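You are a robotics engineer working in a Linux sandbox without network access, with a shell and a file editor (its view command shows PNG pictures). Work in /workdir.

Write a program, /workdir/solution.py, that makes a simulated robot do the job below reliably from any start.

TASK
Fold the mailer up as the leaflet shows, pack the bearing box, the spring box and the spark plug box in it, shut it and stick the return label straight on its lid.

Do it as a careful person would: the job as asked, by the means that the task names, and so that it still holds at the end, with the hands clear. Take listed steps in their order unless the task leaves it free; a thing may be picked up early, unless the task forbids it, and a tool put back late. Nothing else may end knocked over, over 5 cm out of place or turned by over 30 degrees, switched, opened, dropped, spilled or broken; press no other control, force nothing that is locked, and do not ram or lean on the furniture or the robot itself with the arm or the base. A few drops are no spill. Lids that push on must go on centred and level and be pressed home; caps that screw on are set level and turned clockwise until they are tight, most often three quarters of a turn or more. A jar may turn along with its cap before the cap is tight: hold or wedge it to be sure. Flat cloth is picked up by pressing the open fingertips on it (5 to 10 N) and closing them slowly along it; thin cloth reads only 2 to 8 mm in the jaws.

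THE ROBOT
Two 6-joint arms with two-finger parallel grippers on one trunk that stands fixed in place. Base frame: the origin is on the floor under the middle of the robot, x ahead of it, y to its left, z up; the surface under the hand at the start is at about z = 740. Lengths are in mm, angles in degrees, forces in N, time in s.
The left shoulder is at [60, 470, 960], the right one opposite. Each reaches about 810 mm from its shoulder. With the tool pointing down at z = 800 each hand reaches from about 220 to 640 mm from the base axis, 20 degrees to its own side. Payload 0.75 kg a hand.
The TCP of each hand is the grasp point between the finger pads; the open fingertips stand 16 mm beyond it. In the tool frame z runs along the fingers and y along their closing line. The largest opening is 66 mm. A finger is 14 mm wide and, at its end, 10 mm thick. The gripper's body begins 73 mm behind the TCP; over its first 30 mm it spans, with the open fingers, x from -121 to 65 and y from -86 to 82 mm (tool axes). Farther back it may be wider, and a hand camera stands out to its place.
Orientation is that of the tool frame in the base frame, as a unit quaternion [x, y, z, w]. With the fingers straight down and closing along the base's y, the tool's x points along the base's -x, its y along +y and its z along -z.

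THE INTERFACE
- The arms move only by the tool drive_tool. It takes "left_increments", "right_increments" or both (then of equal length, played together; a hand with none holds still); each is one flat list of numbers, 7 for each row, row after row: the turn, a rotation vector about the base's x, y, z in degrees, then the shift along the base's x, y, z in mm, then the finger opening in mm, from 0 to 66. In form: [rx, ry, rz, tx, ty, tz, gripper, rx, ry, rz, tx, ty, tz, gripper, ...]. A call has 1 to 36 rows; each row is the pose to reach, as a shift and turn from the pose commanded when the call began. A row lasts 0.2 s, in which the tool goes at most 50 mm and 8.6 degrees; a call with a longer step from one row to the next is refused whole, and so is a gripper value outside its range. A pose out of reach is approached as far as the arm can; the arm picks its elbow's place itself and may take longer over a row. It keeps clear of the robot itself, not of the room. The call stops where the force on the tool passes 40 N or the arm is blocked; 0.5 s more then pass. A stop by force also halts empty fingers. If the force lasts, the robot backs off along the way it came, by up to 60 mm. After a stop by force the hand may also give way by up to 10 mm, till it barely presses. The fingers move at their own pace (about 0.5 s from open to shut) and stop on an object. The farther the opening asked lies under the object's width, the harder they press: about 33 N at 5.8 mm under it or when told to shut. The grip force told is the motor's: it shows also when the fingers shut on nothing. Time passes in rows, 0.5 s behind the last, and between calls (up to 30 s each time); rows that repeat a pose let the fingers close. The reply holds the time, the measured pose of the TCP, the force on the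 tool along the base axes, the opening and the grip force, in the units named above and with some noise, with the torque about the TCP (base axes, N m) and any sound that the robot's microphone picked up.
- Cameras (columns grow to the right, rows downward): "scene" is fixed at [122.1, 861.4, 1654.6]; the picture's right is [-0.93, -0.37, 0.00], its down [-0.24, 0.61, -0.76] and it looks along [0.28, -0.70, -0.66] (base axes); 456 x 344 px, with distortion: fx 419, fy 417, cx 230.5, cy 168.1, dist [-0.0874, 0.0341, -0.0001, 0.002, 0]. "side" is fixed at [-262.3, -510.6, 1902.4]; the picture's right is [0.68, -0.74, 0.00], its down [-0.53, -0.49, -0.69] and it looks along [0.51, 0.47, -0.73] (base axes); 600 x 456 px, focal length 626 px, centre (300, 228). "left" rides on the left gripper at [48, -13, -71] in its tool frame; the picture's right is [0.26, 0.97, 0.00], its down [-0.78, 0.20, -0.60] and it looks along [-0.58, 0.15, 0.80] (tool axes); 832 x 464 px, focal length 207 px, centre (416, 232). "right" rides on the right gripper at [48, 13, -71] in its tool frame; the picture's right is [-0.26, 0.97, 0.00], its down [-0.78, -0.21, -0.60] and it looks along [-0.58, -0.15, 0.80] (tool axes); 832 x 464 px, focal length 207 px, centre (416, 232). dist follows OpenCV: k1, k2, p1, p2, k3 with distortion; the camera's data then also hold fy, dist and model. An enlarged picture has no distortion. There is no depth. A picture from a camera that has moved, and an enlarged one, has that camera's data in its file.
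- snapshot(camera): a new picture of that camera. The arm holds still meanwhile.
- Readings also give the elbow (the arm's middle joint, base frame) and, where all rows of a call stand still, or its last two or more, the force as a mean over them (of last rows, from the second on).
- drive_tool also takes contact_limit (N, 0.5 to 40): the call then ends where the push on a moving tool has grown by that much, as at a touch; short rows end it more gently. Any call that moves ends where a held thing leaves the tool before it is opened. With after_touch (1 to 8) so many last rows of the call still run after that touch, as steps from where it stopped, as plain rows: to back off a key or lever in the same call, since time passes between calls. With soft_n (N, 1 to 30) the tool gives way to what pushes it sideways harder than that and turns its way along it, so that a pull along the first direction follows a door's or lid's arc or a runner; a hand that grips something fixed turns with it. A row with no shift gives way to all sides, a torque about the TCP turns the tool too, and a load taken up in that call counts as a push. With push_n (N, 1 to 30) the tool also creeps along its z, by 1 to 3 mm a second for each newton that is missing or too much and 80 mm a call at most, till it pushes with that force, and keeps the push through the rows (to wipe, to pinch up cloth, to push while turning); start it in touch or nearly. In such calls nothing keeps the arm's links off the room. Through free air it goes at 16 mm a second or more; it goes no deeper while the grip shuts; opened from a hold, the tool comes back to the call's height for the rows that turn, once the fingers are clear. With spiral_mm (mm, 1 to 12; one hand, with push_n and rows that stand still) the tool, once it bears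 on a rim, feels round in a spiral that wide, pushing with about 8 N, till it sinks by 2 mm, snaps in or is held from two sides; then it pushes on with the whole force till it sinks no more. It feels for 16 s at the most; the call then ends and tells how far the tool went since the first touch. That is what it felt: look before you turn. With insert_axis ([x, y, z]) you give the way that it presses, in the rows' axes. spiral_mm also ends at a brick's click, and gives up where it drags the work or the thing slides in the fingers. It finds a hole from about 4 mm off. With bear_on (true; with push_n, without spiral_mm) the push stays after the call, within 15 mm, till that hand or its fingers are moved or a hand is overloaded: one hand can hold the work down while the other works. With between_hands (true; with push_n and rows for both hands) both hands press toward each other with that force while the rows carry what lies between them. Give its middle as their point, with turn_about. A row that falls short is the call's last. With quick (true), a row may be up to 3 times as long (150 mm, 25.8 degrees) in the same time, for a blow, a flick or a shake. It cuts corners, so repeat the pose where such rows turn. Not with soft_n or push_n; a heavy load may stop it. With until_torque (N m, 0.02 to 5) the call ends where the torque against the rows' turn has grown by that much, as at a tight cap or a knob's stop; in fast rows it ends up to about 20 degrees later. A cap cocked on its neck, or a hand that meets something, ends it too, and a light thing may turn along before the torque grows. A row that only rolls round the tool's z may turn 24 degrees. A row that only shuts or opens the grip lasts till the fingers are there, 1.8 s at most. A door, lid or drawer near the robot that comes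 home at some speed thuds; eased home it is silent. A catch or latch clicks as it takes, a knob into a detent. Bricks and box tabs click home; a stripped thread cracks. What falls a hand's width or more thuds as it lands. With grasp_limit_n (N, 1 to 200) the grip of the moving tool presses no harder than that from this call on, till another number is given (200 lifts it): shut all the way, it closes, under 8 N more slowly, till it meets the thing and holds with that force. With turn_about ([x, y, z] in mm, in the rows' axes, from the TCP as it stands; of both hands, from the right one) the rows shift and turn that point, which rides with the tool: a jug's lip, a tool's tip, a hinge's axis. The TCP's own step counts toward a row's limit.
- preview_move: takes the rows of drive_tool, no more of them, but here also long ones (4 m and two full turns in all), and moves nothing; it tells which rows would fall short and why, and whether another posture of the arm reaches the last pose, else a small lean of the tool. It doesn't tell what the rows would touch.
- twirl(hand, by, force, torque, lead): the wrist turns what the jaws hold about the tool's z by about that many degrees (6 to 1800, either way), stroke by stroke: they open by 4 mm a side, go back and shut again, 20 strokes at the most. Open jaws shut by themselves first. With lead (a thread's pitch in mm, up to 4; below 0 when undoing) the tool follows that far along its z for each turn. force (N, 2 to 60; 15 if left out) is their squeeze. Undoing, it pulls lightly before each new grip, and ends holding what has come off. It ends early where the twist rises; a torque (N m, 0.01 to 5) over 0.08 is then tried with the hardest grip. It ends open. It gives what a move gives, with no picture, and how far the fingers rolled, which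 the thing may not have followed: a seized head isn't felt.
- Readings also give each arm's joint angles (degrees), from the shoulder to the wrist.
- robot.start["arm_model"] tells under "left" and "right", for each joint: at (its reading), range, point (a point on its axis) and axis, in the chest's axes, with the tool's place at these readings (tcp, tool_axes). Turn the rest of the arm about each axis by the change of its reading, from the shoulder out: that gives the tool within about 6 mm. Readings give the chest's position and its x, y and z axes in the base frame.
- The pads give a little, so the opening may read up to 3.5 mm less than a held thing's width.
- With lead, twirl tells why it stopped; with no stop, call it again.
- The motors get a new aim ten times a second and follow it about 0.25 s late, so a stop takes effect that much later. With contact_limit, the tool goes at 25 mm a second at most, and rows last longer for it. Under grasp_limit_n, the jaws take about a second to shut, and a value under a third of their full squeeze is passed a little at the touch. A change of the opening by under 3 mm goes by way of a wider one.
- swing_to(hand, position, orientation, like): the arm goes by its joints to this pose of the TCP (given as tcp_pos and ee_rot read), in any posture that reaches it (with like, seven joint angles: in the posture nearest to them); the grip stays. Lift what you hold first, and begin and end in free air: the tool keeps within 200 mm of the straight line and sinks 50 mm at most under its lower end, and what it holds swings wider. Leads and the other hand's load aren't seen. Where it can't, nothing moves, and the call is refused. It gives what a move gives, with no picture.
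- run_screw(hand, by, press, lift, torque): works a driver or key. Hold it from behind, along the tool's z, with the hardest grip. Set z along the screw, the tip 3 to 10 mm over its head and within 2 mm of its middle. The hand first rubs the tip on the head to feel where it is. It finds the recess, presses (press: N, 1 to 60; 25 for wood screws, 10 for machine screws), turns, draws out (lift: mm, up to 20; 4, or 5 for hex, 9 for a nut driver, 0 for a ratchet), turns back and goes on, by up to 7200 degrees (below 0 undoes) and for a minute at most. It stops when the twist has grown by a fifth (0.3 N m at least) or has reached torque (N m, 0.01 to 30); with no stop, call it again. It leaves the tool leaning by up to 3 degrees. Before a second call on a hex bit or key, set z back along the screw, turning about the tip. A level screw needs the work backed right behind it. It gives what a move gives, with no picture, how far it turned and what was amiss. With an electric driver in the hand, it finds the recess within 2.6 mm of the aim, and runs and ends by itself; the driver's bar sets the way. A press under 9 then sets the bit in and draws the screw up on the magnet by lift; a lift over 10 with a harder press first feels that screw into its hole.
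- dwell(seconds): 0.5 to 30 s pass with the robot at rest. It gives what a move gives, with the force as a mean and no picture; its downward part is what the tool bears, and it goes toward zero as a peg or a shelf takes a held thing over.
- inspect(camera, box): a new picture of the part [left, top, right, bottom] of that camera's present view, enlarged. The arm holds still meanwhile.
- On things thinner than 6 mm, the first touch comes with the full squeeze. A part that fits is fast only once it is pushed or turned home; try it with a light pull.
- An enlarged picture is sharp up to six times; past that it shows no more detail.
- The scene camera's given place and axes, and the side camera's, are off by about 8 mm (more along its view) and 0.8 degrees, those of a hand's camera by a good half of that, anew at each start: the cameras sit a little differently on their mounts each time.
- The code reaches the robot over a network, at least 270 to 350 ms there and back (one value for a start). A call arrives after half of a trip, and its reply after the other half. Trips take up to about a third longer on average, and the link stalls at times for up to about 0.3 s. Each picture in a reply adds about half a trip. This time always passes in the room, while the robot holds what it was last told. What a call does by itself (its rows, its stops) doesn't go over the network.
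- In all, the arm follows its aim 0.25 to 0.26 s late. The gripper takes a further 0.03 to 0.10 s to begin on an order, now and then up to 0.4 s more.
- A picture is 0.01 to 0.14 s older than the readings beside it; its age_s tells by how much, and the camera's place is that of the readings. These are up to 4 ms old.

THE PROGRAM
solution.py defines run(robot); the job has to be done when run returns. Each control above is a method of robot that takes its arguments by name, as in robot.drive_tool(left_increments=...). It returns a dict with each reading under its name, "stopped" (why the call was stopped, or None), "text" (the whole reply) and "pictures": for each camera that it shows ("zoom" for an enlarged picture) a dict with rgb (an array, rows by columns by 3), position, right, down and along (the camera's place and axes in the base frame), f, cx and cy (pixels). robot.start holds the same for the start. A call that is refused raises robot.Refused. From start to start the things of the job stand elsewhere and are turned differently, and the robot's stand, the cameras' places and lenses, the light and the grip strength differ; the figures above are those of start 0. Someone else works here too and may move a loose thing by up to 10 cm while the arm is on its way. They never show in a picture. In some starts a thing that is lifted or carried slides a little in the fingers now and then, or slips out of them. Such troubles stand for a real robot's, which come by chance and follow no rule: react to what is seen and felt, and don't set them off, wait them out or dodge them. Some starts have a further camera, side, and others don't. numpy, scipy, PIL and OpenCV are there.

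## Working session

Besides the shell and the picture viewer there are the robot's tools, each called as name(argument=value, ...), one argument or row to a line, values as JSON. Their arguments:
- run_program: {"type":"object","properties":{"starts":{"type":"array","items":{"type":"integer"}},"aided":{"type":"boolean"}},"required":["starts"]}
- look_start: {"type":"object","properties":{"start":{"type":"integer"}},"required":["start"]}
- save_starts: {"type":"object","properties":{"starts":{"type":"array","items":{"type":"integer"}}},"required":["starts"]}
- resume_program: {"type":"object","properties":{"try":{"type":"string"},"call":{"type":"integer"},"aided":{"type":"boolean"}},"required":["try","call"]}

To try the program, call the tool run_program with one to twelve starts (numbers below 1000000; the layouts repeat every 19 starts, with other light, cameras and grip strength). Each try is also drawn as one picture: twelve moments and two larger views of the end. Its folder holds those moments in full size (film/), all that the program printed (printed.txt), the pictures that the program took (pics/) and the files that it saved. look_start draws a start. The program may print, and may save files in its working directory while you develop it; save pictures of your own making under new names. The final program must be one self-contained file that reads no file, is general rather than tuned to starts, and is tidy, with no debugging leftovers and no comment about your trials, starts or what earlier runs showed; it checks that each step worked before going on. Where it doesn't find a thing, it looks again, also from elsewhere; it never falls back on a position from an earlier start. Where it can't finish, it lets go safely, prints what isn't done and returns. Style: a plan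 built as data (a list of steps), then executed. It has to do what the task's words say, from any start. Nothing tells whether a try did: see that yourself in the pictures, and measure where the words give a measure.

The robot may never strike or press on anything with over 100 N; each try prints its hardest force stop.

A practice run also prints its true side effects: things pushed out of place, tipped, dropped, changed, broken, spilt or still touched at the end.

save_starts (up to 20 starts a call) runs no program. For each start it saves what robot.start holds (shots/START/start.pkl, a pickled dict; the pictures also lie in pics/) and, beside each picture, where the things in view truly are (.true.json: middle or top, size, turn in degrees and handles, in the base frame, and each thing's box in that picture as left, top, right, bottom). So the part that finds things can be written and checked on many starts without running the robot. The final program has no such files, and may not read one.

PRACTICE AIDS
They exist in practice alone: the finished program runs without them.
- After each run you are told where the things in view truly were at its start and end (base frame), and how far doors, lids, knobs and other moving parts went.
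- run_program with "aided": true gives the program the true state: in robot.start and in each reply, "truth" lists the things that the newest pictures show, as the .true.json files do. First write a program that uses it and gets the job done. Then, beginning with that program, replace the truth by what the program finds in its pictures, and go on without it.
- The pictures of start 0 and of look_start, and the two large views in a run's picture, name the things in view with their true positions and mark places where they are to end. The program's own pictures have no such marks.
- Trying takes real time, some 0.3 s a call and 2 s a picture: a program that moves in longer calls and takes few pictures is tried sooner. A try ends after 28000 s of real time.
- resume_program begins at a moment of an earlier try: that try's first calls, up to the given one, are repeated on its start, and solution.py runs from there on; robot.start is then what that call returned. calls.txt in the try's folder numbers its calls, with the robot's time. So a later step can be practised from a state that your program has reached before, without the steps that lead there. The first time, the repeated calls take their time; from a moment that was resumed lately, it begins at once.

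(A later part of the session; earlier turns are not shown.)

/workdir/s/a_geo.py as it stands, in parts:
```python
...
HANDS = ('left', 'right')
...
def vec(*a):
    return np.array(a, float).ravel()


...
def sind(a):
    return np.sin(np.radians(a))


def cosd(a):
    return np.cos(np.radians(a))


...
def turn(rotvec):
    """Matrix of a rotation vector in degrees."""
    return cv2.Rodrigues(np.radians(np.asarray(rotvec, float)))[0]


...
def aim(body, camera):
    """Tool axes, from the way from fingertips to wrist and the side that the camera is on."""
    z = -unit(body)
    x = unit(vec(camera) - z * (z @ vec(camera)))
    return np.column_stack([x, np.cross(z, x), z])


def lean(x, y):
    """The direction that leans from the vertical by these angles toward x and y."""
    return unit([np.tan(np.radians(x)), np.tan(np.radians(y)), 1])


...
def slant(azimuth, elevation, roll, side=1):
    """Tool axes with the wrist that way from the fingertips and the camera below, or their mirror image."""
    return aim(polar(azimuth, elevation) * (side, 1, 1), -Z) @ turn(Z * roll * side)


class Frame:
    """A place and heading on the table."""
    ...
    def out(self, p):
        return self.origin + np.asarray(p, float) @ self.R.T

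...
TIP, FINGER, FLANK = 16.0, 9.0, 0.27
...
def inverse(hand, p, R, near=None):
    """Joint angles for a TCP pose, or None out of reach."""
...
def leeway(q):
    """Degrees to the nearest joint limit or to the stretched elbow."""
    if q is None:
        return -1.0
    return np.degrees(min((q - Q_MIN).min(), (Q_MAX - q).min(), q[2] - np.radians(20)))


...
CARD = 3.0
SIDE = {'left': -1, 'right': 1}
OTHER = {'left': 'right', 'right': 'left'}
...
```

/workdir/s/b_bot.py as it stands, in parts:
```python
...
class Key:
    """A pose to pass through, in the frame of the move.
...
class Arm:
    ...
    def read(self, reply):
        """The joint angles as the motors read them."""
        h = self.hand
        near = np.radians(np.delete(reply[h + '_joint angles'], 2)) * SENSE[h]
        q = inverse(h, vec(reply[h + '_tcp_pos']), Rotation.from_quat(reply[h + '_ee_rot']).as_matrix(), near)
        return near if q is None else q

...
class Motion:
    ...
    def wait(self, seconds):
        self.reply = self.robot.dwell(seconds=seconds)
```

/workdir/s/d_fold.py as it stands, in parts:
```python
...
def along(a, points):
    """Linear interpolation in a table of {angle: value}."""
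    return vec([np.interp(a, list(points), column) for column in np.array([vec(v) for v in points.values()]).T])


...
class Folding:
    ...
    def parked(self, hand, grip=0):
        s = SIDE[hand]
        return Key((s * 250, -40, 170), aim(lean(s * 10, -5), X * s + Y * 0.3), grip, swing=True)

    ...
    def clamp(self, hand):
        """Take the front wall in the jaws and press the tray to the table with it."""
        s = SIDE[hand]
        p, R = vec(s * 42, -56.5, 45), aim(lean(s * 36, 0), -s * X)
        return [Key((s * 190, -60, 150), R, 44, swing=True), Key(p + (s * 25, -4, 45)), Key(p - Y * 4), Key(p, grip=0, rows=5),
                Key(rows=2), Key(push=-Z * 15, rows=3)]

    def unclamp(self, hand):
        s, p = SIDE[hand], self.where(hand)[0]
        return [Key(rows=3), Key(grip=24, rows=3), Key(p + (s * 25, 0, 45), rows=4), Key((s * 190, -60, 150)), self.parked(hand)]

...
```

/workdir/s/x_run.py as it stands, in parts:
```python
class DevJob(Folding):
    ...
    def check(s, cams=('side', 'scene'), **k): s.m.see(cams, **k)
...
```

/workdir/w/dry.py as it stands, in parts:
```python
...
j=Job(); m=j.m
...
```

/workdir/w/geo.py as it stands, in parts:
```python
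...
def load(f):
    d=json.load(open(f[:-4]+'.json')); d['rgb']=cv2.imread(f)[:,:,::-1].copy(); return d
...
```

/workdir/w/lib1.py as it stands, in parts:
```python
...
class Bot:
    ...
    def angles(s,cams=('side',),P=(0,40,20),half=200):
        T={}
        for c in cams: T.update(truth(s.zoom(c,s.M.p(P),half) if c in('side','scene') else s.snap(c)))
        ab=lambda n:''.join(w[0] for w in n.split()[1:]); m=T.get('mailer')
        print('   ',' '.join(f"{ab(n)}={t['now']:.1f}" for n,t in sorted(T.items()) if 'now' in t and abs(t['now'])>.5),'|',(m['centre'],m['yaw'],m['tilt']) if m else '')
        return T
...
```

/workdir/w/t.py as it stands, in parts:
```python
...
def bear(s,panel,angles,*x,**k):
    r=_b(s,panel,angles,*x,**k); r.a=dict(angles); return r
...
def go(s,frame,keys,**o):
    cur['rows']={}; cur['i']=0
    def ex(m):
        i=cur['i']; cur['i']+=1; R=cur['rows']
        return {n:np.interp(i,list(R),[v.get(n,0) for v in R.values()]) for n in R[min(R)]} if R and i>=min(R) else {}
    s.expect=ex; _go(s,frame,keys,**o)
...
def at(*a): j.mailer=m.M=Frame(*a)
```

```bash
cd /workdir; cat s/x_dev.py s/x_steps.py s/x_run.py w/mk.py w/dry.py w/t.py
```

```text
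# ---- dev harness
import pickle, sys
np.set_printoptions(precision=1, suppress=True, linewidth=200)
CAL={0:[[.8,.44,-.56,-.96,2.9,-.3],[.12,.2,-.14,-.06,.78,-1.0]],13:[[.63,-.13,-.01,-1.37,.07,1.2],[1.22,.15,.03,-2.66,-2.07,2.3]]}
def logs(d):
    out=[]
    with open(d+'/log.pkl','rb') as f:
        while True:
            try: out.append(pickle.load(f))
            except EOFError: return out
TN={'front wall':'front','back wall':'back','lid':'lid','tuck flap':'tuck'}
for _h in HANDS: TN.update({f'{_h} {a}':f'{_h} {b}' for a,b in (('outer wall','outer'),('wall top','top'),('inner wall','inner'),('front ear','front ear'),('back ear','back ear'),('lid wing','wing'))})
def true_angles(T): return {TN[t['name'][7:]]:t['now'] for t in T if 'now' in t and t['name'][7:] in TN}
def short(A): return ' '.join(f"{''.join(w[0] for w in n.split()) if ' ' in n else n}={a:.0f}" for n,a in A.items() if abs(a)>=1.5)
class DevMotion(Motion):
    verbose=True; expect=None
    def start(s,k):
        s.c0=pickle.load(open(f'/workdir/shots/{k}/start.pkl','rb'))['pictures']; s.angles={}
        if s.reply['time']>0:
            d='/workdir/runs/'+RESUME[0]; t=float([l.split()[1] for l in open(d+'/calls.txt') if l.split()[0]==str(RESUME[1])][0])
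            l=min([l for l in logs(d) if 'state' in l],key=lambda l:abs(l['r']['time']-t)); assert abs(l['r']['time']-t)<3
            for h in HANDS: s.arms[h].__dict__.update(l['state'][h])
            s.M=Frame(*l['M']); s.angles=l['angles']
        else:
            for h,o in zip(HANDS,CAL[k]): s.arms[h].offset=np.radians(o); s.settle(h)
    def rec(s,**k):
        with open('log.pkl','ab') as f: pickle.dump(dict(state={h:dict(a.__dict__) for h,a in s.arms.items()},M=(*s.M.origin[:2],s.M.yaw),angles=s.angles,r={k:v for k,v in s.reply.items() if k not in('pictures','arm_model')},**k),f)
    def go(s,frame,keys,**o):
        try: Motion.go(s,frame,keys,**o)
        finally:
            s.rec()
            if s.verbose: print(f"t{s.reply['time']:.0f}",*[f"{h[0]}{frame.into(s.measured(h)[0]).round().astype(int).tolist()} e{(frame.R.T@(s.measured(h)[0]-s.arms[h].tips()[0])).round().astype(int).tolist()}".replace(', ',',')+(f" g{s.opening(h):.0f}" if s.opening(h)>1 else '') for h in keys if keys[h]],*[l for l in s.reply['text'].split('\n') if not l.startswith(('left_','right_','chest','time','stops so')) and 'joints allow' not in l and 'of its own' not in l ])
    def see(s,cams=('side','scene'),P=(0,20,50),half=190,pose=False):
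        T={}
        for cam in cams:
            if cam in HANDS: r=s.robot.snapshot(camera=cam)
            else:
                c=s.c0[cam]; Q=s.M.out(P)-c['position']; z=Q@c['along']; u,v=c['cx']+c['f']*(Q@c['right'])/z,c['cy']+c['f']*(Q@c['down'])/z; d=half*c['f']/z; H,W=c['rgb'].shape[:2]; dx=d*W/H
                r=s.robot.inspect(camera=cam,box=[int(round(x)) for x in (max(0,u-dx),max(0,v-d),min(W,u+dx),min(H,v+d))])
            s.reply={**s.reply,**r}; T.update({t['name']:t for t in r['truth']}); s.rec(pic=r['pictures'],cam=cam)
        A=true_angles(T.values()); s.angles={**s.angles,**A}; m=T.get('mailer')
        if pose and m:
            src,dst=[(0,0)],[m['centre'][:2]]; pl=fold_up(s.angles)
            for t in T.values():
                n=TN.get(t['name'][7:])
                if n and n.split()[-1] in('outer','inner','top','front','back','lid') :
                    R,tt=pl[n]; o=PANELS[n][3]; c=(o.min(0)+o.max(0))/2
                    if n.endswith('inner'): c[0]=np.sign(c[0])*204.3
                    src.append((R@c+tt)[:2]); dst.append(t['centre'][:2])
            a,b=np.array(src)@[1,1j],np.array(dst)@[1,1j]; z=((b-b.mean())*np.conj(a-a.mean())).sum(); z/=abs(z); o=b.mean()-z*a.mean()
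            s.M=Frame(o.real-s.bias[0],o.imag-s.bias[1],np.degrees(np.angle(z))); s.rec()
        print('   ',short(A),'|',(m['centre'],m['yaw'],m['tilt']) if m else '',np.r_[s.M.origin[:2],s.M.yaw] if pose else '')
        return T
    bias=(3.8,-.7)
START = 0
STEPS = [('stage', 'spring box', 400, 440), ('stage', 'spark plug box', 500, 470), ('move', 355, 50, -69), ('park', 'left', 'right'), ('locate',),
         ('front_wall',), ('back_wall',), ('set_back_wall',), ('set_front_wall',), ('leave', 'right'), ('park', 'left', 'right'), ('locate',),
         ('move', 370, 20, -92), ('park', 'left', 'right'), ('locate',),
         ('take', 'left'), ('fold_ear', 'right', 'front'), ('fold_ear', 'right', 'back'), ('drop', 'left'), ('locate',),
         ('take', 'right'), ('fold_ear', 'left', 'front'), ('fold_ear', 'left', 'back'), ('nudge_back_wall', 'left'), ('locate',),
         ('hook_side', 'left'), ('raise_side', 'left'), ('roll_side', 'left'), ('seat_side', 'left'), ('drop', 'right'), ('locate',),
         ('take', 'left'), ('hook_side', 'right'), ('raise_side', 'right'), ('roll_side', 'right'), ('seat_side', 'right'), ('drop', 'left'), ('locate',),
]


class DevJob(Folding):
    def __init__(s, robot, k):
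        s.m = DevMotion(robot); s.m.M = Frame(*{0: (370.2, -21.1, -84), 13: (330.6, 15.8, -88.24)}[k]); s.m.start(k)
    mailer = property(lambda s: s.m.M, lambda s, v: setattr(s.m, 'M', v))
    angles = property(lambda s: s.m.angles)
    def check(s, cams=('side', 'scene'), **k): s.m.see(cams, **k)
    def locate(s): s.m.see(('side', 'scene'), pose=True)
    def move(s, *a): s.drag(Frame(*a), [(203, 0), (-203, 0)])
    def park(s, *hands): s.go(**{h: [s.parked(h)] for h in hands})
    def take(s, h): s.go(**{h: s.clamp(h), OTHER[h]: [s.parked(OTHER[h])]})
    def drop(s, h): s.go(**{h: s.unclamp(h)})
    def leave(s, h): s.go(**{h: s.release(h)})
    def stage(s, name, x, y):
        T = s.m.see(('side', 'scene'), half=330); t = T[name]; c = vec(*t['centre'][:2], 746) - (3.8, -.7, 0)
        R = min((aim(Z, polar(t['yaw'] + k)) for k in (0, 180)), key=lambda R: abs(inverse('left', c + Z * TIP, R)[5]))
        d = vec(x, y, 746)
        s.m.go(WORLD, dict(left=[Key(c + Z * 90, R, 66, swing=True), Key(c), Key(c, grip=0, rows=4), Key(c, rows=2), Key(c + Z * 70), Key(d + Z * 70), Key(d), Key(d, grip=66, rows=3), Key(d + Z * 90)]))
def run(robot):
    j = DevJob(robot, START)
    if FROM: j.locate()
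    for i, (name, *args) in list(enumerate(STEPS))[FROM:TO]:
        print('==', i, name, *args); j.m.rec(step=i)
        try: getattr(j, name)(*args)
        except Failed as e: print('FAILED', e); j.check(('side', 'scene')); return
    j.m.rec(step=i + 1)
DevJob.hold_at = lambda s, h, spot, tilt, cam: s.go(**{h: s.hold(h, spot, tilt, cam), OTHER[h]: [s.parked(OTHER[h])]})
import sys,pickle,glob,os
# usage: mk.py FROM TO [run]
fr,to=int(sys.argv[1]),int(sys.argv[2]); head=f'FROM,TO={fr},{to}\n'
if len(sys.argv)>3:
    d=glob.glob('/workdir/runs/'+sys.argv[3]+'*')[0]; L=[]
    with open(d+'/log.pkl','rb') as f:
        while True:
            try: L.append(pickle.load(f))
            except EOFError: break
    t=[l['r']['time'] for l in L if l.get('step')==fr][0]
    c=min([(abs(float(l.split()[1])-t),int(l.split()[0])) for l in open(d+'/calls.txt') if l[0].isdigit()])[1]
    head+=f'RESUME=({os.path.basename(d)!r},{c})\n'; print('resume',os.path.basename(d),c)
parts=[p for p in sorted(glob.glob('/workdir/s/[a-w]_*.py'))]+['/workdir/s/x_dev.py','/workdir/s/x_steps.py','/workdir/s/x_run.py']
open('/workdir/solution.py','w').write(head+''.join(open(p).read() for p in parts))
import sys
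for f in ('a_geo','b_bot','d_fold','x_dry'): exec(open(f'/workdir/s/{f}.py').read())
class Job(Folding):
    def __init__(s): s.m=DryMotion(); s.mailer=s.m.M=Frame(*HOME)
    def check(s,*a,**k): pass
j=Job(); m=j.m
def ang(h,H,u,n,off=0,lo=0,hi=180):
    def f(m):
        p=j.where(h)[0]-vec(H); a=np.degrees(np.arctan2(p[2],p@u-9))%360
        return {n:np.clip(a,lo,hi)} if a<200 and np.linalg.norm(p[[0,1,2]]*(abs(u)+Z))<off else {}
    return f
def qof(h,p,R,at=(0,0,0)):
    M=j.mailer; R=M.R@R; return inverse(h,M.out(p)-R@vec(at)-R[:,2]*TIP,R)
def search(f,x0,sd,n=400,seed=0):
    "maximise f (returns dict of clearances) by a soft minimum"
    r=np.random.default_rng(seed)
    def val(x):
        d=f(x)
        return -1e3 if d is None else -4*np.log(np.exp(-np.clip(list(d.values()),-40,60)/4).sum())
    x=vec(x0); v=val(x); s=1.
    for i in range(n):
        y=x+r.normal(size=len(x))*sd*s*(r.random(len(x))<.6); w=val(y)
        if w>v: x,v=y,w
        s=max(.12,1-i/n)
    d=f(x); print(x.round(0),round(v,1),[(k,round(c)) for k,c in sorted(d.items(),key=lambda i:i[1])[:6]] if d else None); return x
exec(open('/workdir/w/dry.py').read())
j.angles=m.angles
# the angles follow the keys
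_k=Flap.key; cur={}
def key(s,a,*x,**k):
    r=_k(s,a,*x,**k); r.a=cur['f'](a); return r
Flap.key=key
_b=Folding.bear
def bear(s,panel,angles,*x,**k):
    r=_b(s,panel,angles,*x,**k); r.a=dict(angles); return r
Folding.bear=bear
_r=Arm.route
def route(s,frame,keys):
    out=[]; q0,p0,g0=s.q,s.push,s.grip
    for k in keys:
        rows=_r(s,frame,[k]); s.q,s.push,s.grip=rows[-1]; out+=rows
        if hasattr(k,'a'): cur.setdefault('rows',{})[len(out)-1]=k.a
    s.q,s.push,s.grip=q0,p0,g0
    return out
Arm.route=route
_go=DryMotion.go
def go(s,frame,keys,**o):
    cur['rows']={}; cur['i']=0
    def ex(m):
        i=cur['i']; cur['i']+=1; R=cur['rows']
        return {n:np.interp(i,list(R),[v.get(n,0) for v in R.values()]) for n in R[min(R)]} if R and i>=min(R) else {}
    s.expect=ex; _go(s,frame,keys,**o)
DryMotion.go=go
def at(*a): j.mailer=m.M=Frame(*a)
```

```bash
cd /workdir; cat s/x_dry.py w/cal.py w/mont.py w/t2.py w/t3.py; ls runs | tail -5; ls runs/053_start0 runs/053_start0/pics | tail -20; cat runs/053_start0/printed.txt | tail -40
```

```text
# offline checker: import after exec of parts
import pickle
np.set_printoptions(precision=1, suppress=True, linewidth=200)
def _samples(poly):
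    P=[a+(b-a)*t for a,b in zip(poly,np.roll(poly,-1,0)) for t in np.linspace(0,1,int(np.linalg.norm(b-a)/4)+1,endpoint=False)]
    lo,hi=poly.min(0),poly.max(0)
    P+=[(x,y,1.5) for x in np.arange(lo[0],hi[0],7) for y in np.arange(lo[1],hi[1],7) if cv2.pointPolygonTest(poly[:,:2].astype(np.float32),(float(x),float(y)),False)>0]
    return np.array(P)
SAMP={n:_samples(p[3]) for n,p in PANELS.items()}
_G={}
PN=['fing','fing','rail','cube','d405','wrist']
def gmodel(g):
    g=round(g/2)*2
    if g not in _G:
        out=[]
        for V in gripper_parts(g):
            H=ConvexHull(V); E={tuple(sorted((s[i],s[i-1]))) for s in H.simplices for i in range(3)}
            P=np.array([V[a]+(V[b]-V[a])*t for a,b in E for t in np.linspace(0,1,int(np.linalg.norm(V[a]-V[b])/12)+2)])
            out.append((np.unique(H.equations.round(5),axis=0),P,V))
        _G[g]=out
    return _G[g]
def clear(state,M,angles,skip=()):
    "state: {hand:(q,grip)} -> {(hand,part,thing):distance}"
    out={}; placed=fold_up(angles); W={}
    cards={n:M.out(SAMP[n]@R.T+t) for n,(R,t) in placed.items()}
    for h,(q,g) in state.items():
        p,R,pts,_=chain(h,q); p=p+R[:,2]*TIP; W[h]=(p,R,gmodel(g),pts); out[h,'joint','limit']=leeway(q)
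    for h,(p,R,G,pts) in W.items():
        loc={n:(P-p)@R for n,P in cards.items()}
        for (E,P,V),pn in zip(G,PN):
            def put(k,d): out[h,pn,k]=min(d,out.get((h,pn,k),1e9))
            for n,L in loc.items():
                if pn=='fing' and cards[n][:,2].max()<TABLE+4: continue
                put(n,(L@E[:,:3].T+E[:,3]).max(1).min()-1.5)
            Q=p+P@R.T
            if pn!='fing': put('table',Q[:,2].min()-TABLE)
            put('platform',np.maximum(Q[:,0]-178,Q[:,2]-836).min()); put('leaflet',(635+.25*(Q[:,2]-TABLE)-Q[:,0]).min())
            if h=='left' and 'right' in W:
                p2,R2,G2,pts2=W['right']; L=(Q-p2)@R2
                for (E2,P2,V2),pn2 in zip(G2,PN):
                    put('R'+pn2,max((L@E2[:,:3].T+E2[:,3]).max(1).min(),-99)); put('R'+pn2,((p2+P2@R2.T-p)@R@E[:,:3].T+E[:,3]).max(1).min())
        F=pts[2]+(pts[3]-pts[2])*np.linspace(0,1,8)[:,None]
        out[h,'arm','platform']=np.maximum(F[:,0]-178,F[:,2]-836).min()-42
    return out
def picture(state,M,angles,s=.75):
    views=[(X,-Y,Z),(X,-Z,-Y),(Y,-Z,X)]; ims=[]
    for k,(a,b,d) in enumerate(views):
        im=np.full((int((480 if k==0 else 330)*s),int(620*s),3),255,np.uint8); o=np.array([310,300 if k<2 else 300])*s
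        items=[(p[3]@R.T+t,(90,150,200)) for (n,p),(R,t) in zip(PANELS.items(),fold_up(angles).values())]
        items.append((M.into(block((100,178),(-300,400),(773,836))),(200,200,200)))
        for h,(q,g) in state.items():
            p,R=forward(h,q); p=p+R[:,2]*TIP
            items+=[(M.into(p+V@R.T),(90,200,90) if h=='left' else (220,140,110)) for V in gripper_parts(g)]
        for P,c in sorted(items,key=lambda i:(i[0]@d).mean()):
            uv=(np.c_[P@a,P@b]*s+o).astype(np.int32)
            if c!=(90,150,200): uv=cv2.convexHull(uv)
            ov=im.copy(); cv2.fillPoly(ov,[uv],c); im=cv2.addWeighted(ov,.55,im,.45,0); cv2.polylines(im,[uv],True,(0,0,0),1)
        ims.append(im)
    return np.vstack(ims)
class DryMotion(Motion):
    def __init__(s):
        s.arms={h:Arm(h) for h in HANDS}; s.time=0; s.worst={}; s.shots=[]; s.angles={}; s.M=None; s.expect=None; s.n=0; s.limit=12
        for h,a in s.arms.items():
            a.q=inverse(h,vec(330,-SIDE[h]*300,960),aim(Z,-X)); a.push=np.zeros(3); a.grip=0
    def go(s,frame,keys,**o):
        routes={h:s.arms[h].route(frame,k) for h,k in keys.items() if k}; n=max(map(len,routes.values())); worst={}; s.n+=1
        for i in range(n):
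            for h,r in routes.items(): a=s.arms[h]; a.q,a.push,a.grip=r[min(i,len(r)-1)]
            if s.expect: s.angles.update(s.expect(s))
            st={h:(a.q,a.grip) for h,a in s.arms.items()}
            if s.limit>-50:
                for k,d in clear(st,s.M,s.angles).items():
                    if d<worst.get(k,(s.limit,))[0]: worst[k]=(d,i)
        s.time+=n*.2+.9; s.shots.append((st,s.M,dict(s.angles)))
        if s.limit>-50: print(f"#{len(s.shots)-1} n{n}",' '.join(f"{k[0][0]}.{k[1]}/{k[2].replace('right ','r').replace('left ','l')}={d:.0f}@{i}" for k,(d,i) in sorted(worst.items(),key=lambda x:x[1][0])[:7]))
    def measured(s,h): return s.arms[h].tips()
    def wait(s,t): s.time+=t
    def draw(s,idx,f='/workdir/w/a.png'): cv2.imwrite(f,np.hstack([picture(*s.shots[i]) for i in idx]))
import sys,pickle,numpy as np,cv2
exec(open('/workdir/w/lib0.py').read()); exec(open('/workdir/w/kin.py').read())
from scipy.optimize import least_squares
from scipy.ndimage import map_coordinates
def logs(d):
    out=[]
    with open(d+'/log.pkl','rb') as f:
        while True:
            try: out.append(pickle.load(f))
            except EOFError: return out
HALF=[(0,-109),(5,-110.3),(9,-114),(10.5,-119.5),(100,-119.5),(100,-117.5),(127,-115),(151.5,-101.5),(151.5,-63),(148.5,-60),(148.4,-57.5),(166,-57.5),(166,-53.5),(233,-50.5),(233,-40),(236,-38),(236,-20),(233,-18),(233,18),(236,20),(236,38),(233,40),(233,50.5),(166,53.5),(166,57.5),(148.4,57.5),(148.5,60),(151.5,63),(151.5,101.5),(127,115),(100,117.5),(100,119.5),(100,122.5),(110,127),(122,136),(135,152),(145,168),(145,203),(92,222),(92,229.5),(87,229.5),(87,265),(84,275),(77,282.5),(66.5,285.5),(0,285.5)]
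def outline(H=HALF):
    H=np.array(H,float); return np.vstack([H,(H[::-1]*[-1,1])[1:-1]])
def samples(poly,step=5,z=3):
    P=[];T=[]
    for a,b in zip(poly,np.roll(poly,-1,0)):
        L=np.linalg.norm(b-a)
        if L<8: continue
        n=int(L/step)
        for t in (np.arange(n)+.5)/n: P.append([*(a+(b-a)*t),z]); T.append([*((b-a)/L),0])
    return np.array(P),np.array(T)
def camRT(c): return np.column_stack([c['right'],c['down'],c['along']]),np.array(c['position'],float)
def withpose(c,R,t): return dict(c,position=t,right=R[:,0],down=R[:,1],along=R[:,2])
def finger_mask(c,p,R,g,grow=9):
    m=np.zeros(c['rgb'].shape[:2],np.uint8)
    for s in (1,-1):
        V=np.array([(x*w,s*(g/2+y),16-d) for d,w,ys in ((0,5,(0,1)),(58,29,(5,26)),(70,29,(6,26))) for x in (1,-1) for y in ys])
        uv=project(c,p+V@R.T); cv2.fillConvexPoly(m,cv2.convexHull(np.clip(uv,-3000,3000).astype(np.int32)),1)
    return cv2.dilate(m,np.ones((2*grow+1,)*2,np.uint8))
def cardness(rgb):
    f=rgb.astype(np.float32); return f[...,0]-f[...,2]*.8
def fit_cam(c,P,T,mask=None,ranges=(30,20,12,8,5,3,3,2)):
    img=cardness(c['rgb']); R0,t0=camRT(c); x=np.zeros(6); H,W=img.shape
    cam=lambda x: withpose(c,Rot.from_rotvec(x[:3]/57.3).as_matrix()@R0,t0+x[3:])
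    for r in ranges:
        im=cv2.GaussianBlur(img,(0,0),max(.6,r/10)); cc=cam(x)
        uv=project(cc,P); t=project(cc,P+T*.5)-uv; n=np.stack([t[:,1],-t[:,0]],1); n/=np.linalg.norm(n,axis=1)[:,None]
        n*=np.sign(((project(cc,P+np.cross(T,[0,0,1])*.5)-uv)*n).sum(1))[:,None]
        ok=((P-cc['position'])@cc['along']>20)&(uv[:,0]>3)&(uv[:,0]<W-4)&(uv[:,1]>3)&(uv[:,1]<H-4)
        s=np.arange(-r-1,r+1.01,.5); S=uv[:,None]+n[:,None]*s[None,:,None]
        v=map_coordinates(im,[S[...,1]-.5,S[...,0]-.5],order=1,mode='nearest'); g=v[:,:-2]-v[:,2:]
        if mask is not None: g[map_coordinates(mask,[S[...,1],S[...,0]],order=0,mode='nearest')[:,1:-1]>0]=0
        k=np.clip((g*np.exp(-.5*(s[1:-1]/r)**2)).argmax(1),1,g.shape[1]-2); i=np.arange(len(k))
        a,b,d=g[i,k-1],g[i,k],g[i,k+1]; off=s[1:-1][k]+.5*np.clip(.5*(a-d)/(a-2*b+d-1e-6),-1,1)
        ok&=b>.35*np.percentile(b[ok],85); q=uv+n*off[:,None]
        res=lambda x: np.r_[((project(cam(x),P[ok])-q[ok])*n[ok]).sum(1),x[:3]/6*r/5,x[3:]/15*r/5]
        o=least_squares(res,x,loss='cauchy',f_scale=max(.3,r/5)); x=o.x
    e=o.fun[:-6]
    return cam(x),x,np.median(abs(e)),(abs(e)<.7).sum(),(P[ok],q[ok],n[ok],e)
def draw(c,poly,z=3):
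    im=c['rgb'][:,:,::-1].copy(); ok=(poly-c['position'])@c['along']>10
    uv=project(c,poly)
    for i in range(len(uv)):
        if ok[i] and ok[i-1]: cv2.line(im,tuple((uv[i]*16-8).astype(int)),tuple((uv[i-1]*16-8).astype(int)),(0,255,0),1,cv2.LINE_AA,4)
    return im
def gtorque(h,q):
    p,R,pts,ax=chain(h,q); e,w=pts[2],pts[3]; s=pts[0]
    ms=[(0.79,s+(e-s)*.85,1),(0.32,e+(w-e)*.35,2),(0.41,e+(w-e)*.85,3),(0.115,w+R[:,2]*47,4),(0.65,w+R[:,2]*95-R[:,0]*12,5)]
    t=np.zeros(6)
    for m,c,j in ms:
        for k in range(j+1): t[k]+=ax[k]@np.cross((c-pts[k])/1000,[0,0,-9.81*m])
    return t
import sys, cv2, numpy as np
def mont(files, out, cols=3, scale=1.0, labels=None):
    ims=[cv2.imread(f) if isinstance(f,str) else f for f in files]
    if scale!=1: ims=[cv2.resize(i,None,fx=scale,fy=scale,interpolation=cv2.INTER_AREA if scale<1 else cv2.INTER_CUBIC) for i in ims]
    h=max(i.shape[0] for i in ims); w=max(i.shape[1] for i in ims)
    rows=(len(ims)+cols-1)//cols
    M=np.zeros((rows*h,cols*w,3),np.uint8)
    for k,i in enumerate(ims):
        r,c=divmod(k,cols); M[r*h:r*h+i.shape[0],c*w:c*w+i.shape[1]]=i
        l=labels[k] if labels else (files[k].split('/')[-1] if isinstance(files[k],str) else str(k))
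        cv2.putText(M,l,(c*w+3,r*h+14),0,0.45,(0,255,255),1)
    cv2.imwrite(out,M)
if __name__=='__main__':
    mont(sys.argv[4:],sys.argv[1],int(sys.argv[2]),float(sys.argv[3]))
exec(open('/workdir/w/t.py').read())
_s=Folding.side_key
def sk(s,h,o,t,i,*x,**k):
    r=_s(s,h,o,t,i,*x,**k); r.a={h+' outer':o,h+' top':t,h+' inner':i}; return r
Folding.side_key=sk
m.wait=lambda t:None
at(374,22,-87)
m.angles.update({'front':88,'back':87,'lid':2})
m.limit=-99; j.go(right=[j.parked('right')],left=[j.parked('left')]); m.limit=12
for h in HANDS[::-1]:
  o=OTHER[h]; print('clamp',o); j.go(**{o:j.clamp(o)})
  for w in ('front','back'):
    print('ear',h,w); j.fold_ear(h,w); m.angles[f'{h} {w} ear']=92
  j.go(**{h:[j.parked(h)]})
  if h=='right': j.go(**{o:j.unclamp(o)})
print('nudge'); j.nudge_back_wall('left'); m.angles.update(back=87,lid=2)
for h in HANDS:
  o=OTHER[h]
  if h=='right': j.go(**{o:j.clamp(o)})
  cur['f']=lambda a:{h+' top':a}
  print('side',h); j.hook_side(h); j.raise_side(h); j.roll_side(h); m.angles.update({h+' top':90,h+' inner':90}); j.seat_side(h); j.go(**{o:j.unclamp(o)})
exec(open('/workdir/w/t.py').read())
at(364,31,-72)
m.angles.update(front=50,back=31,lid=2)
m.limit=-99; j.go(left=[j.parked('left')],right=j.hold('right', (0, -1), (11, -9), Y)); m.limit=16
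m.wait=lambda t:None
cur['f']=lambda a:{'back':a-3,'lid':5,'left wing':0}
j.set_back_wall()
049_start0
050_start0
051_start0
052_start0
053_start0
194_zoom.json
194_zoom.png
195_zoom.json
195_zoom.png
197_zoom.json
197_zoom.png
198_zoom.json
198_zoom.png
200_zoom.json
200_zoom.png
201_zoom.json
201_zoom.png
205_zoom.json
205_zoom.png
206_zoom.json
206_zoom.png
209_zoom.json
209_zoom.png
210_zoom.json
210_zoom.png
t447 l[-159,-3,100] e[0,1,1] r[40,-59,44] e[-1,-2,-1] g3
    li=24 front=90 rfe=91 lt=20 lo=47 rbe=91 lfe=91 lbe=95 | ([379.0, 21.0, 741.0], -86.0, 0) 
t451 l[-113,-4,86] e[2,0,1] g57 r[40,-58,44] e[-1,-2,-1] g3
    li=28 lt=39 front=90 rfe=91 lo=77 lfe=91 lbe=95 rbe=91 | ([379.0, 21.0, 741.0], -86.0, 0) 
== 27 roll_side left
t458 l[-95,-3,23] e[-2,1,-1] g30
    li=62 lo=89 lt=98 lfe=90 lbe=90 front=90 rfe=91 rbe=91 back=87 | ([379.0, 21.0, 741.0], -86.0, 0) 
t465 l[-99,-3,23] e[1,-1,0] g30 heard: click, click
    li=99 lo=90 lfe=90 lt=80 lbe=90 front=90 rfe=91 rbe=91 | ([380.0, 21.0, 742.0], -87.0, 0) 
== 28 seat_side left
t475 l[-249,-39,169] e[1,1,-1]
    front=90 rfe=91 rbe=91 back=87 lfe=90 li=87 lt=92 | ([380.0, 21.0, 741.0], -87.0, 0) 
== 29 drop right
t487 r[251,-39,170] e[1,1,0]
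== 30 locate
    lt=92 lfe=90 lo=90 rfe=91 li=87 lbe=90 | ([380.0, 21.0, 741.0], -87.0, 0) [376.1  21.7 -86.6]
== 31 take left
t500 l[-42,-57,44] e[0,-1,-1] g3 r[250,-39,171] e[0,1,1]
== 32 hook_side right
t505 r[247,-2,1] e[0,0,-1]
t511 r[249,0,27] e[0,2,0] l[-42,-58,44] e[0,-2,-1] g3
    ri=7 front=90 lfe=90 lt=92 li=87 lo=90 rt=8 lbe=90 back=87 | ([379.0, 22.0, 742.0], -87.0, 0) 
== 33 raise_side right
t514 r[254,0,8] e[0,2,1]
t520 r[158,-3,101] e[-2,1,3] l[-42,-58,44] e[0,-2,-1] g3
    front=90 lfe=90 lt=92 li=87 lo=90 ro=47 lbe=90 rfe=91 rbe=91 ri=19 rt=24 | ([380.0, 22.0, 742.0], -86.0, 0) 
t524 r[113,-4,86] e[-3,0,1] g56 l[-42,-58,44] e[0,-2,-1] g3
    ri=22 rt=48 front=90 lfe=90 ro=74 lt=92 li=87 rfe=91 lo=90 rbe=91 | ([380.0, 22.0, 741.0], -87.0, 0) 
== 34 roll_side right
t531 r[94,-2,24] e[1,2,0] g30
    ri=63 ro=89 rt=98 rfe=90 rbe=90 front=90 lfe=90 lt=92 li=87 lo=90 | ([380.0, 22.0, 741.0], -87.0, 0) 
t538 r[100,-2,24] e[0,1,2] g30 heard: click, click
    ro=90 rt=80 rfe=90 rbe=90 front=90 lfe=90 lt=92 li=87 lo=90 lbe=90 ri=99 | ([380.0, 22.0, 742.0], -87.0, 0) 
== 35 seat_side right
t548 r[247,-39,171] e[-3,1,1]
    front=90 lfe=90 lt=92 li=87 lo=90 lbe=90 back=87 rfe=90 | ([380.0, 22.0, 741.0], -87.0, 0) 
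== 36 drop left
t560 l[-250,-39,170] e[0,1,0]
== 37 locate
    lt=92 rt=92 lo=90 lfe=90 rfe=90 ro=90 li=87 ri=88 lbe=90 rbe=90 | ([381.0, 22.0, 741.0], -87.0, 0) [377.3  22.7 -86.5]
```

View /workdir/runs/053_start0/film.png

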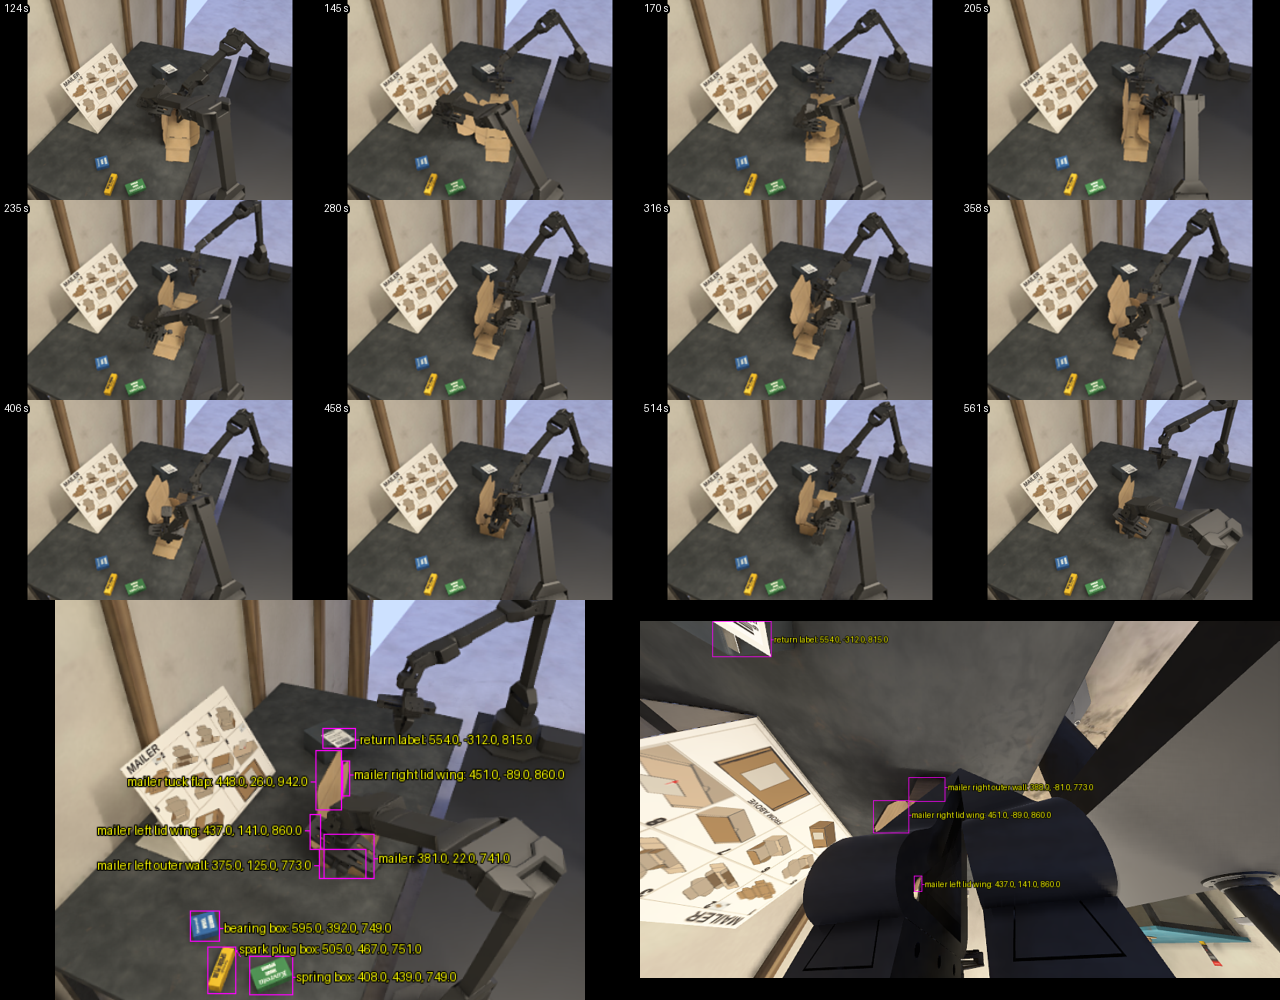

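```bash
cd /workdir; ls pics | head -30; ls runs/002*/pics runs/003*/pics 2>/dev/null | head -40; cat shots/0/pics/*scene.true.json | head -60
```

```text
runs/002_start0/pics:
000_left.json
000_left.png
000_right.json
000_right.png
000_scene.json
000_scene.png
000_side.json
000_side.png
002_zoom.json
002_zoom.png
003_zoom.json
003_zoom.png
004_zoom.json
004_zoom.png
005_zoom.json
005_zoom.png
006_zoom.json
006_zoom.png
008_zoom.json
008_zoom.png
009_zoom.json
009_zoom.png
010_zoom.json
010_zoom.png
011_zoom.json
011_zoom.png
012_zoom.json
012_zoom.png
013_zoom.json
013_zoom.png
014_zoom.json
014_zoom.png
015_zoom.json
015_zoom.png

runs/003_start0/pics:
000_left.json
000_left.png
000_right.json
{"time_s": 0.0, "things": [{"name": "mailer", "centre": [374.0, -22.0, 741.0], "size": [206.0, 113.0, 3.0], "yaw": -84.0, "tilt": 0, "foot_top_z": [740.0, 743.0], "box": [237, 175, 288, 229]}, {"name": "bearing box", "centre": [595.0, 392.0, 749.0], "size": [54.0, 54.0, 19.0], "yaw": -48.0, "tilt": 0, "foot_top_z": [740.0, 759.0], "box": [116, 267, 141, 293]}, {"name": "mailer inside", "top": [378.0, -21.0, 743.0], "size": [162.0, 86.0], "yaw": -84.0}, {"name": "spring box", "centre": [424.0, 280.0, 749.0], "size": [75.0, 46.0, 18.0], "yaw": 48.0, "tilt": 0, "foot_top_z": [740.0, 758.0], "box": [191, 255, 225, 282]}, {"name": "spark plug box", "centre": [605.0, 232.0, 751.0], "size": [88.0, 24.0, 22.0], "yaw": 101.0, "tilt": 0, "foot_top_z": [740.0, 762.0], "box": [147, 219, 165, 249]}, {"name": "return label", "centre": [554.0, -312.0, 815.0], "size": [70.0, 80.0, 0.0], "yaw": -120.0, "tilt": 0, "foot_top_z": [814.0, 816.0], "box": [230, 110, 258, 127]}, {"name": "mailer front wall", "centre": [287.0, -30.0, 741.0], "moves": "turns", "axis": [-0.1, 1.0, 0.0], "pivot": [318.0, -27.0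, 741.0], "now": 0.0, "shut_open": [90.0, 0.0], "box": [275, 182, 308, 232]}, {"name": "mailer right outer wall", "centre": [388.0, -156.0, 741.0], "moves": "turns", "axis": [-1.0, -0.1, 0.0], "pivot": [384.0, -125.0, 741.0], "now": -0.0, "shut_open": [90.0, 0.0], "box": [255, 163, 292, 182]}, {"name": "mailer right front ear", "centre": [300.0, -155.0, 741.0], "handles": [[306.0, -174.0, 741.0]], "moves": "turns", "axis": [-1.0, -0.1, 0.0], "pivot": [296.0, -130.0, 741.0], "now": -0.0, "shut_open": [90.0, 0.0], "box": [289, 172, 308, 185]}, {"name": "mailer right wall top", "centre": [391.0, -191.0, 741.0], "moves": "turns", "axis": [-1.0, -0.1, 0.0], "pivot": [391.0, -187.0, 741.0], "now": 0.0, "shut_open": [90.0, 0.0], "box": [260, 162, 292, 169]}, {"name": "mailer back wall", "centre": [462.0, -13.0, 741.0], "moves": "turns", "axis": [0.1, -1.0, 0.0], "pivot": [430.0, -16.0, 741.0], "now": -0.0, "shut_open": [90.0, 0.0], "box": [217, 172, 254, 219]}, {"name": "mailer right back ear", "centre": [473.0, -138.0, 741.0], "handles": [[471.0, -157.0, 741.0]], "moves": "turns", "axis": [-1.0, -0.1, 0.0], "pivot": [472.0, -112.0, 741.0], "now": 0.0, "shut_open": [90.0, 0.0], "box": [237, 163, 256, 175]}, {"name": "mailer right inner wall", "centre": [394.0, -225.0, 741.0], "handles": [[397.0, -248.0, 741.0]], "moves": "turns", "axis": [-1.0, -0.1, 0.0], "pivot": [391.0, -194.0, 741.0], "now": 0.0, "shut_open": [90.0, 0.0], "box": [260, 151, 294, 167]}, {"name": "mailer left front ear", "centre": [276.0, 94.0, 741.0], "handles": [[278.0, 114.0, 741.0]], "moves": "turns", "axis": [1.0, 0.1, 0.0], "pivot": [276.0, 69.0, 741.0], "now": -0.0, "shut_open": [90.0, 0.0], "box": [273, 227, 296, 245]}, {"name": "mailer left outer wall", "centre": [361.0, 113.0, 741.0], "moves": "turns",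 "axis": [1.0, 0.1, 0.0], "pivot": [364.0, 81.0, 741.0], "now": -0.0, "shut_open": [90.0, 0.0], "box": [230, 219, 274, 245]}, {"name": "mailer left back ear", "centre": [448.0, 111.0, 741.0], "handles": [[442.0, 130.0, 741.0]], "moves": "turns", "axis": [1.0, 0.1, 0.0], "pivot": [453.0, 86.0, 741.0], "now": 0.0, "shut_open": [90.0, 0.0], "box": [215, 214, 236, 231]}]}
```

```bash
cd /workdir; python3 w/mont.py w/a.png 3 0.6 runs/002_start0/pics/00[2-6]_zoom.png runs/002_start0/pics/008_zoom.png; python3 -c "
import json,glob
seen={}
for f in glob.glob('shots/0/pics/*.true.json'):
    for t in json.load(open(f))['things']: seen[t['name']]=t
for n,t in seen.items():
    if 'wing' in n or 'tuck' in n or 'lid' in n or 'label' in n: print(t)
"
```

```text
{'name': 'return label', 'centre': [554.0, -312.0, 815.0], 'size': [70.0, 80.0, 0.0], 'yaw': -120.0, 'tilt': 0, 'foot_top_z': [814.0, 816.0]}
```

View /workdir/w/a.png

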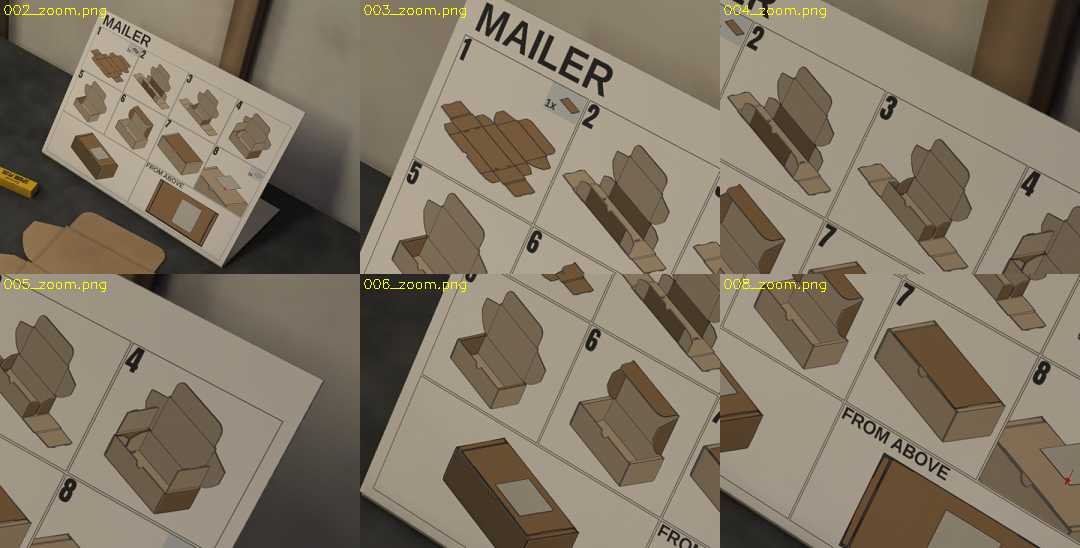

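```bash
cd /workdir
cat > s/e_pack.py <<'EOF'


# ---------------------------------------------------------------- packing and shutting

BOXES = {'bearing box': (54, 54, 19), 'spring box': (75, 46, 18), 'spark plug box': (88, 24, 22)}
SLOTS = {'bearing box': (-41, 7, 0), 'spring box': (45, -7, 0), 'spark plug box': (4, 0, 7)}
BOX_GRIP = aim(lean(-16, 0), X)


class Packing(Folding):

    def grip_height(self, name):
        return BOXES[name][2] - 12

    def pick(self, name, place):
        """Lift a box that lies at this place, its length along x."""
        p = vec(0, 0, self.grip_height(name))
        places = [Frame(*place.origin[:2], place.yaw + a) for a in range(0, 360, 90 if name == 'bearing box' else 180)]
        place = max(places, key=lambda f: leeway(inverse('left', f.out(p + Z * TIP), f.R @ BOX_GRIP)))
        self.m.go(place, {'left': [Key(p + Z * 90, BOX_GRIP, 66, swing=True), Key(p + Z * 25), Key(p, rows=3), Key(p, grip=0, rows=4),
                                   Key(rows=2), Key(p + Z * 110)]})

    def pack(self, name):
        x, tilt, drop = SLOTS[name]
        width = BOXES[name][1]
        R = turn(Y * tilt) @ turn(Z * 90) @ BOX_GRIP
        p = vec(x, 4, CARD + self.grip_height(name) + drop + abs(sind(tilt)) * width / 2)
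        above = vec(x / 2, -4, 105)
        self.m.go(self.mailer, {'left': [Key((-170, -30, 130), R, swing=True), Key(above), Key(p + (-x / 10, 0, 25)), Key(p, rows=4)]},
                  carrying=True)
        self.check()
        self.go(left=[Key(rows=1), Key(grip=width + 7, rows=3), Key(rows=1), Key(p + (-x / 8, 0, 30), rows=3), Key(above), Key((-170, -30, 130))])
        self.check()

    def fold_wing(self, hand, angle=156):
        s, wing = SIDE[hand], f'{hand} wing'
        poses = {0: (1, 27, -4), 80: (-15, 42, -5), 156: (-25, 36, -15)}

        def key(a, flex=1, **how):
            return self.bear(wing, {'back': 88, 'lid': self.angles['lid'] + 6 * flex * cosd(a) * min(a / 15, 1), wing: a},
                             (s * 132, 176), slant(*along(a, poses), s), force=3, **how)
        start = key(0, gap=10)
        self.go(**{hand: [Key(start.p + (s * 60, 0, 30), start.R, 0, swing=True), Key(start.p + (s * 20, 0, 10)), start]
                   + [key(a) for a in np.linspace(0, angle, 12)]})
        self.check()
        self.m.wait(15)
        end = key(80, 0, gap=12)
        self.go(**{hand: [key(a, 0, gap=2, rows=1) for a in np.linspace(angle, 85, 8)] + [end, Key(end.p + (s * 60, 0, 30))]})
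        self.check()
EOF
sed -i "s/for f in ('a_geo','b_bot','d_fold','x_dry')/for f in ('a_geo','b_bot','d_fold','e_pack','x_dry')/; s/class Job(Folding)/class Job(Packing)/" w/dry.py
sed -i "s/class DevJob(Folding)/class DevJob(Packing)/" s/x_run.py
cat > w/t3.py <<'EOF'
exec(open('/workdir/w/t.py').read())
at(377,23,-87)
TRAY={'front':90,'back':88,'lid':1,**{f'{h} {p}':90 for h in HANDS for p in ('outer','top','inner','front ear','back ear')}}
m.angles.update(TRAY); m.wait=lambda t:None
m.limit=-99; j.go(left=[j.parked('left')],right=[j.parked('right')]); m.limit=14
for n,pl in (('bearing box',(595,392,-48)),('spring box',(408,439,48)),('spark plug box',(505,467,101))):
    print(n); j.pick(n,Frame(*pl)); m.arms['left'].grip=BOXES[n][1]; j.pack(n)
for h in HANDS:
    o=OTHER[h]; j.go(**{o:j.clamp(o),h:[j.parked(h)]}); print('wing',h); j.fold_wing(h); m.angles.update({h+' wing':90,'lid':1}); j.go(**{h:[j.parked(h)]}); j.go(**{o:j.unclamp(o)})
EOF
python3 w/t3.py
```

```text
bearing box
#1 n53 l.rail/leaflet=1@41 l.fing/leaflet=7@41
#2 n56 l.d405/tuck=-7@28 l.fing/lwing=7@32 l.fing/ltop=8@55 l.fing/linner=8@55 l.cube/lid=9@55 l.fing/lfront ear=11@55 l.fing/front=12@55
#3 n18 l.fing/ltop=5@3 l.fing/linner=5@3 l.fing/lfront ear=9@3 l.cube/lid=9@0 l.fing/louter=11@3 l.fing/front=12@1
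spring box
#4 n32 
#5 n28 l.fing/rtop=7@27 l.fing/rinner=7@27 l.cube/lid=9@27 l.fing/rfront ear=11@27 l.fing/front=12@27 l.fing/router=13@27 l.rail/front=14@27
#6 n19 l.fing/rtop=4@3 l.fing/rinner=4@3 l.fing/rfront ear=8@4 l.cube/lid=9@0 l.fing/router=11@4 l.fing/front=12@1 l.rail/front=14@4
spark plug box
#7 n52 
#8 n50 l.cube/lid=10@49
#9 n19 l.cube/lid=9@5
#10 n48 r.fing/front=-2@45 r.fing/rtop=9@39 r.fing/rinner=9@39 r.fing/rfront ear=12@45 r.fing/router=13@39
wing left
#11 n54 r.fing/front=-2@0 l.fing/lwing=-0@32 r.fing/rtop=9@0 r.fing/rinner=9@0 r.fing/rfront ear=12@0 l.fing/lid=13@53 r.fing/router=13@0
#12 n13 r.fing/front=-2@0 l.fing/lwing=1@0 r.fing/rtop=9@0 r.fing/rinner=9@0 r.fing/rfront ear=12@0 r.fing/router=13@0 l.fing/lid=14@0
#13 n25 r.fing/front=-2@0 r.fing/rtop=9@0 r.fing/rinner=9@0 r.fing/rfront ear=12@0 r.fing/router=13@0
#14 n45 r.fing/front=-2@0 r.fing/rtop=9@5 r.fing/rinner=9@4 r.fing/rfront ear=12@0 r.fing/router=13@5
#15 n47 l.rail/lwing=-13@38 l.fing/front=-2@41 l.fing/ltop=9@40 l.fing/linner=9@40 l.fing/lfront ear=12@41 l.fing/louter=13@40
wing right
#16 n42 l.rail/lwing=-14@25 l.fing/front=-2@0 r.fing/rwing=-0@20 l.fing/ltop=9@0 l.fing/linner=9@0 l.wrist/lwing=12@21 l.fing/lfront ear=12@0
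#17 n13 l.rail/lwing=-14@0 l.fing/front=-2@0 r.fing/rwing=1@7 l.fing/ltop=9@0 l.fing/linner=9@0 l.fing/lfront ear=12@0 l.fing/louter=13@0
#18 n13 l.rail/lwing=-13@0 l.fing/front=-2@0 l.fing/ltop=9@0 l.fing/linner=9@0 l.fing/lfront ear=12@0 l.fing/louter=13@0
#19 n44 l.rail/lwing=-13@0 l.fing/front=-2@0 l.fing/ltop=9@0 l.fing/linner=9@0 l.fing/lfront ear=12@0 l.fing/louter=13@5
```

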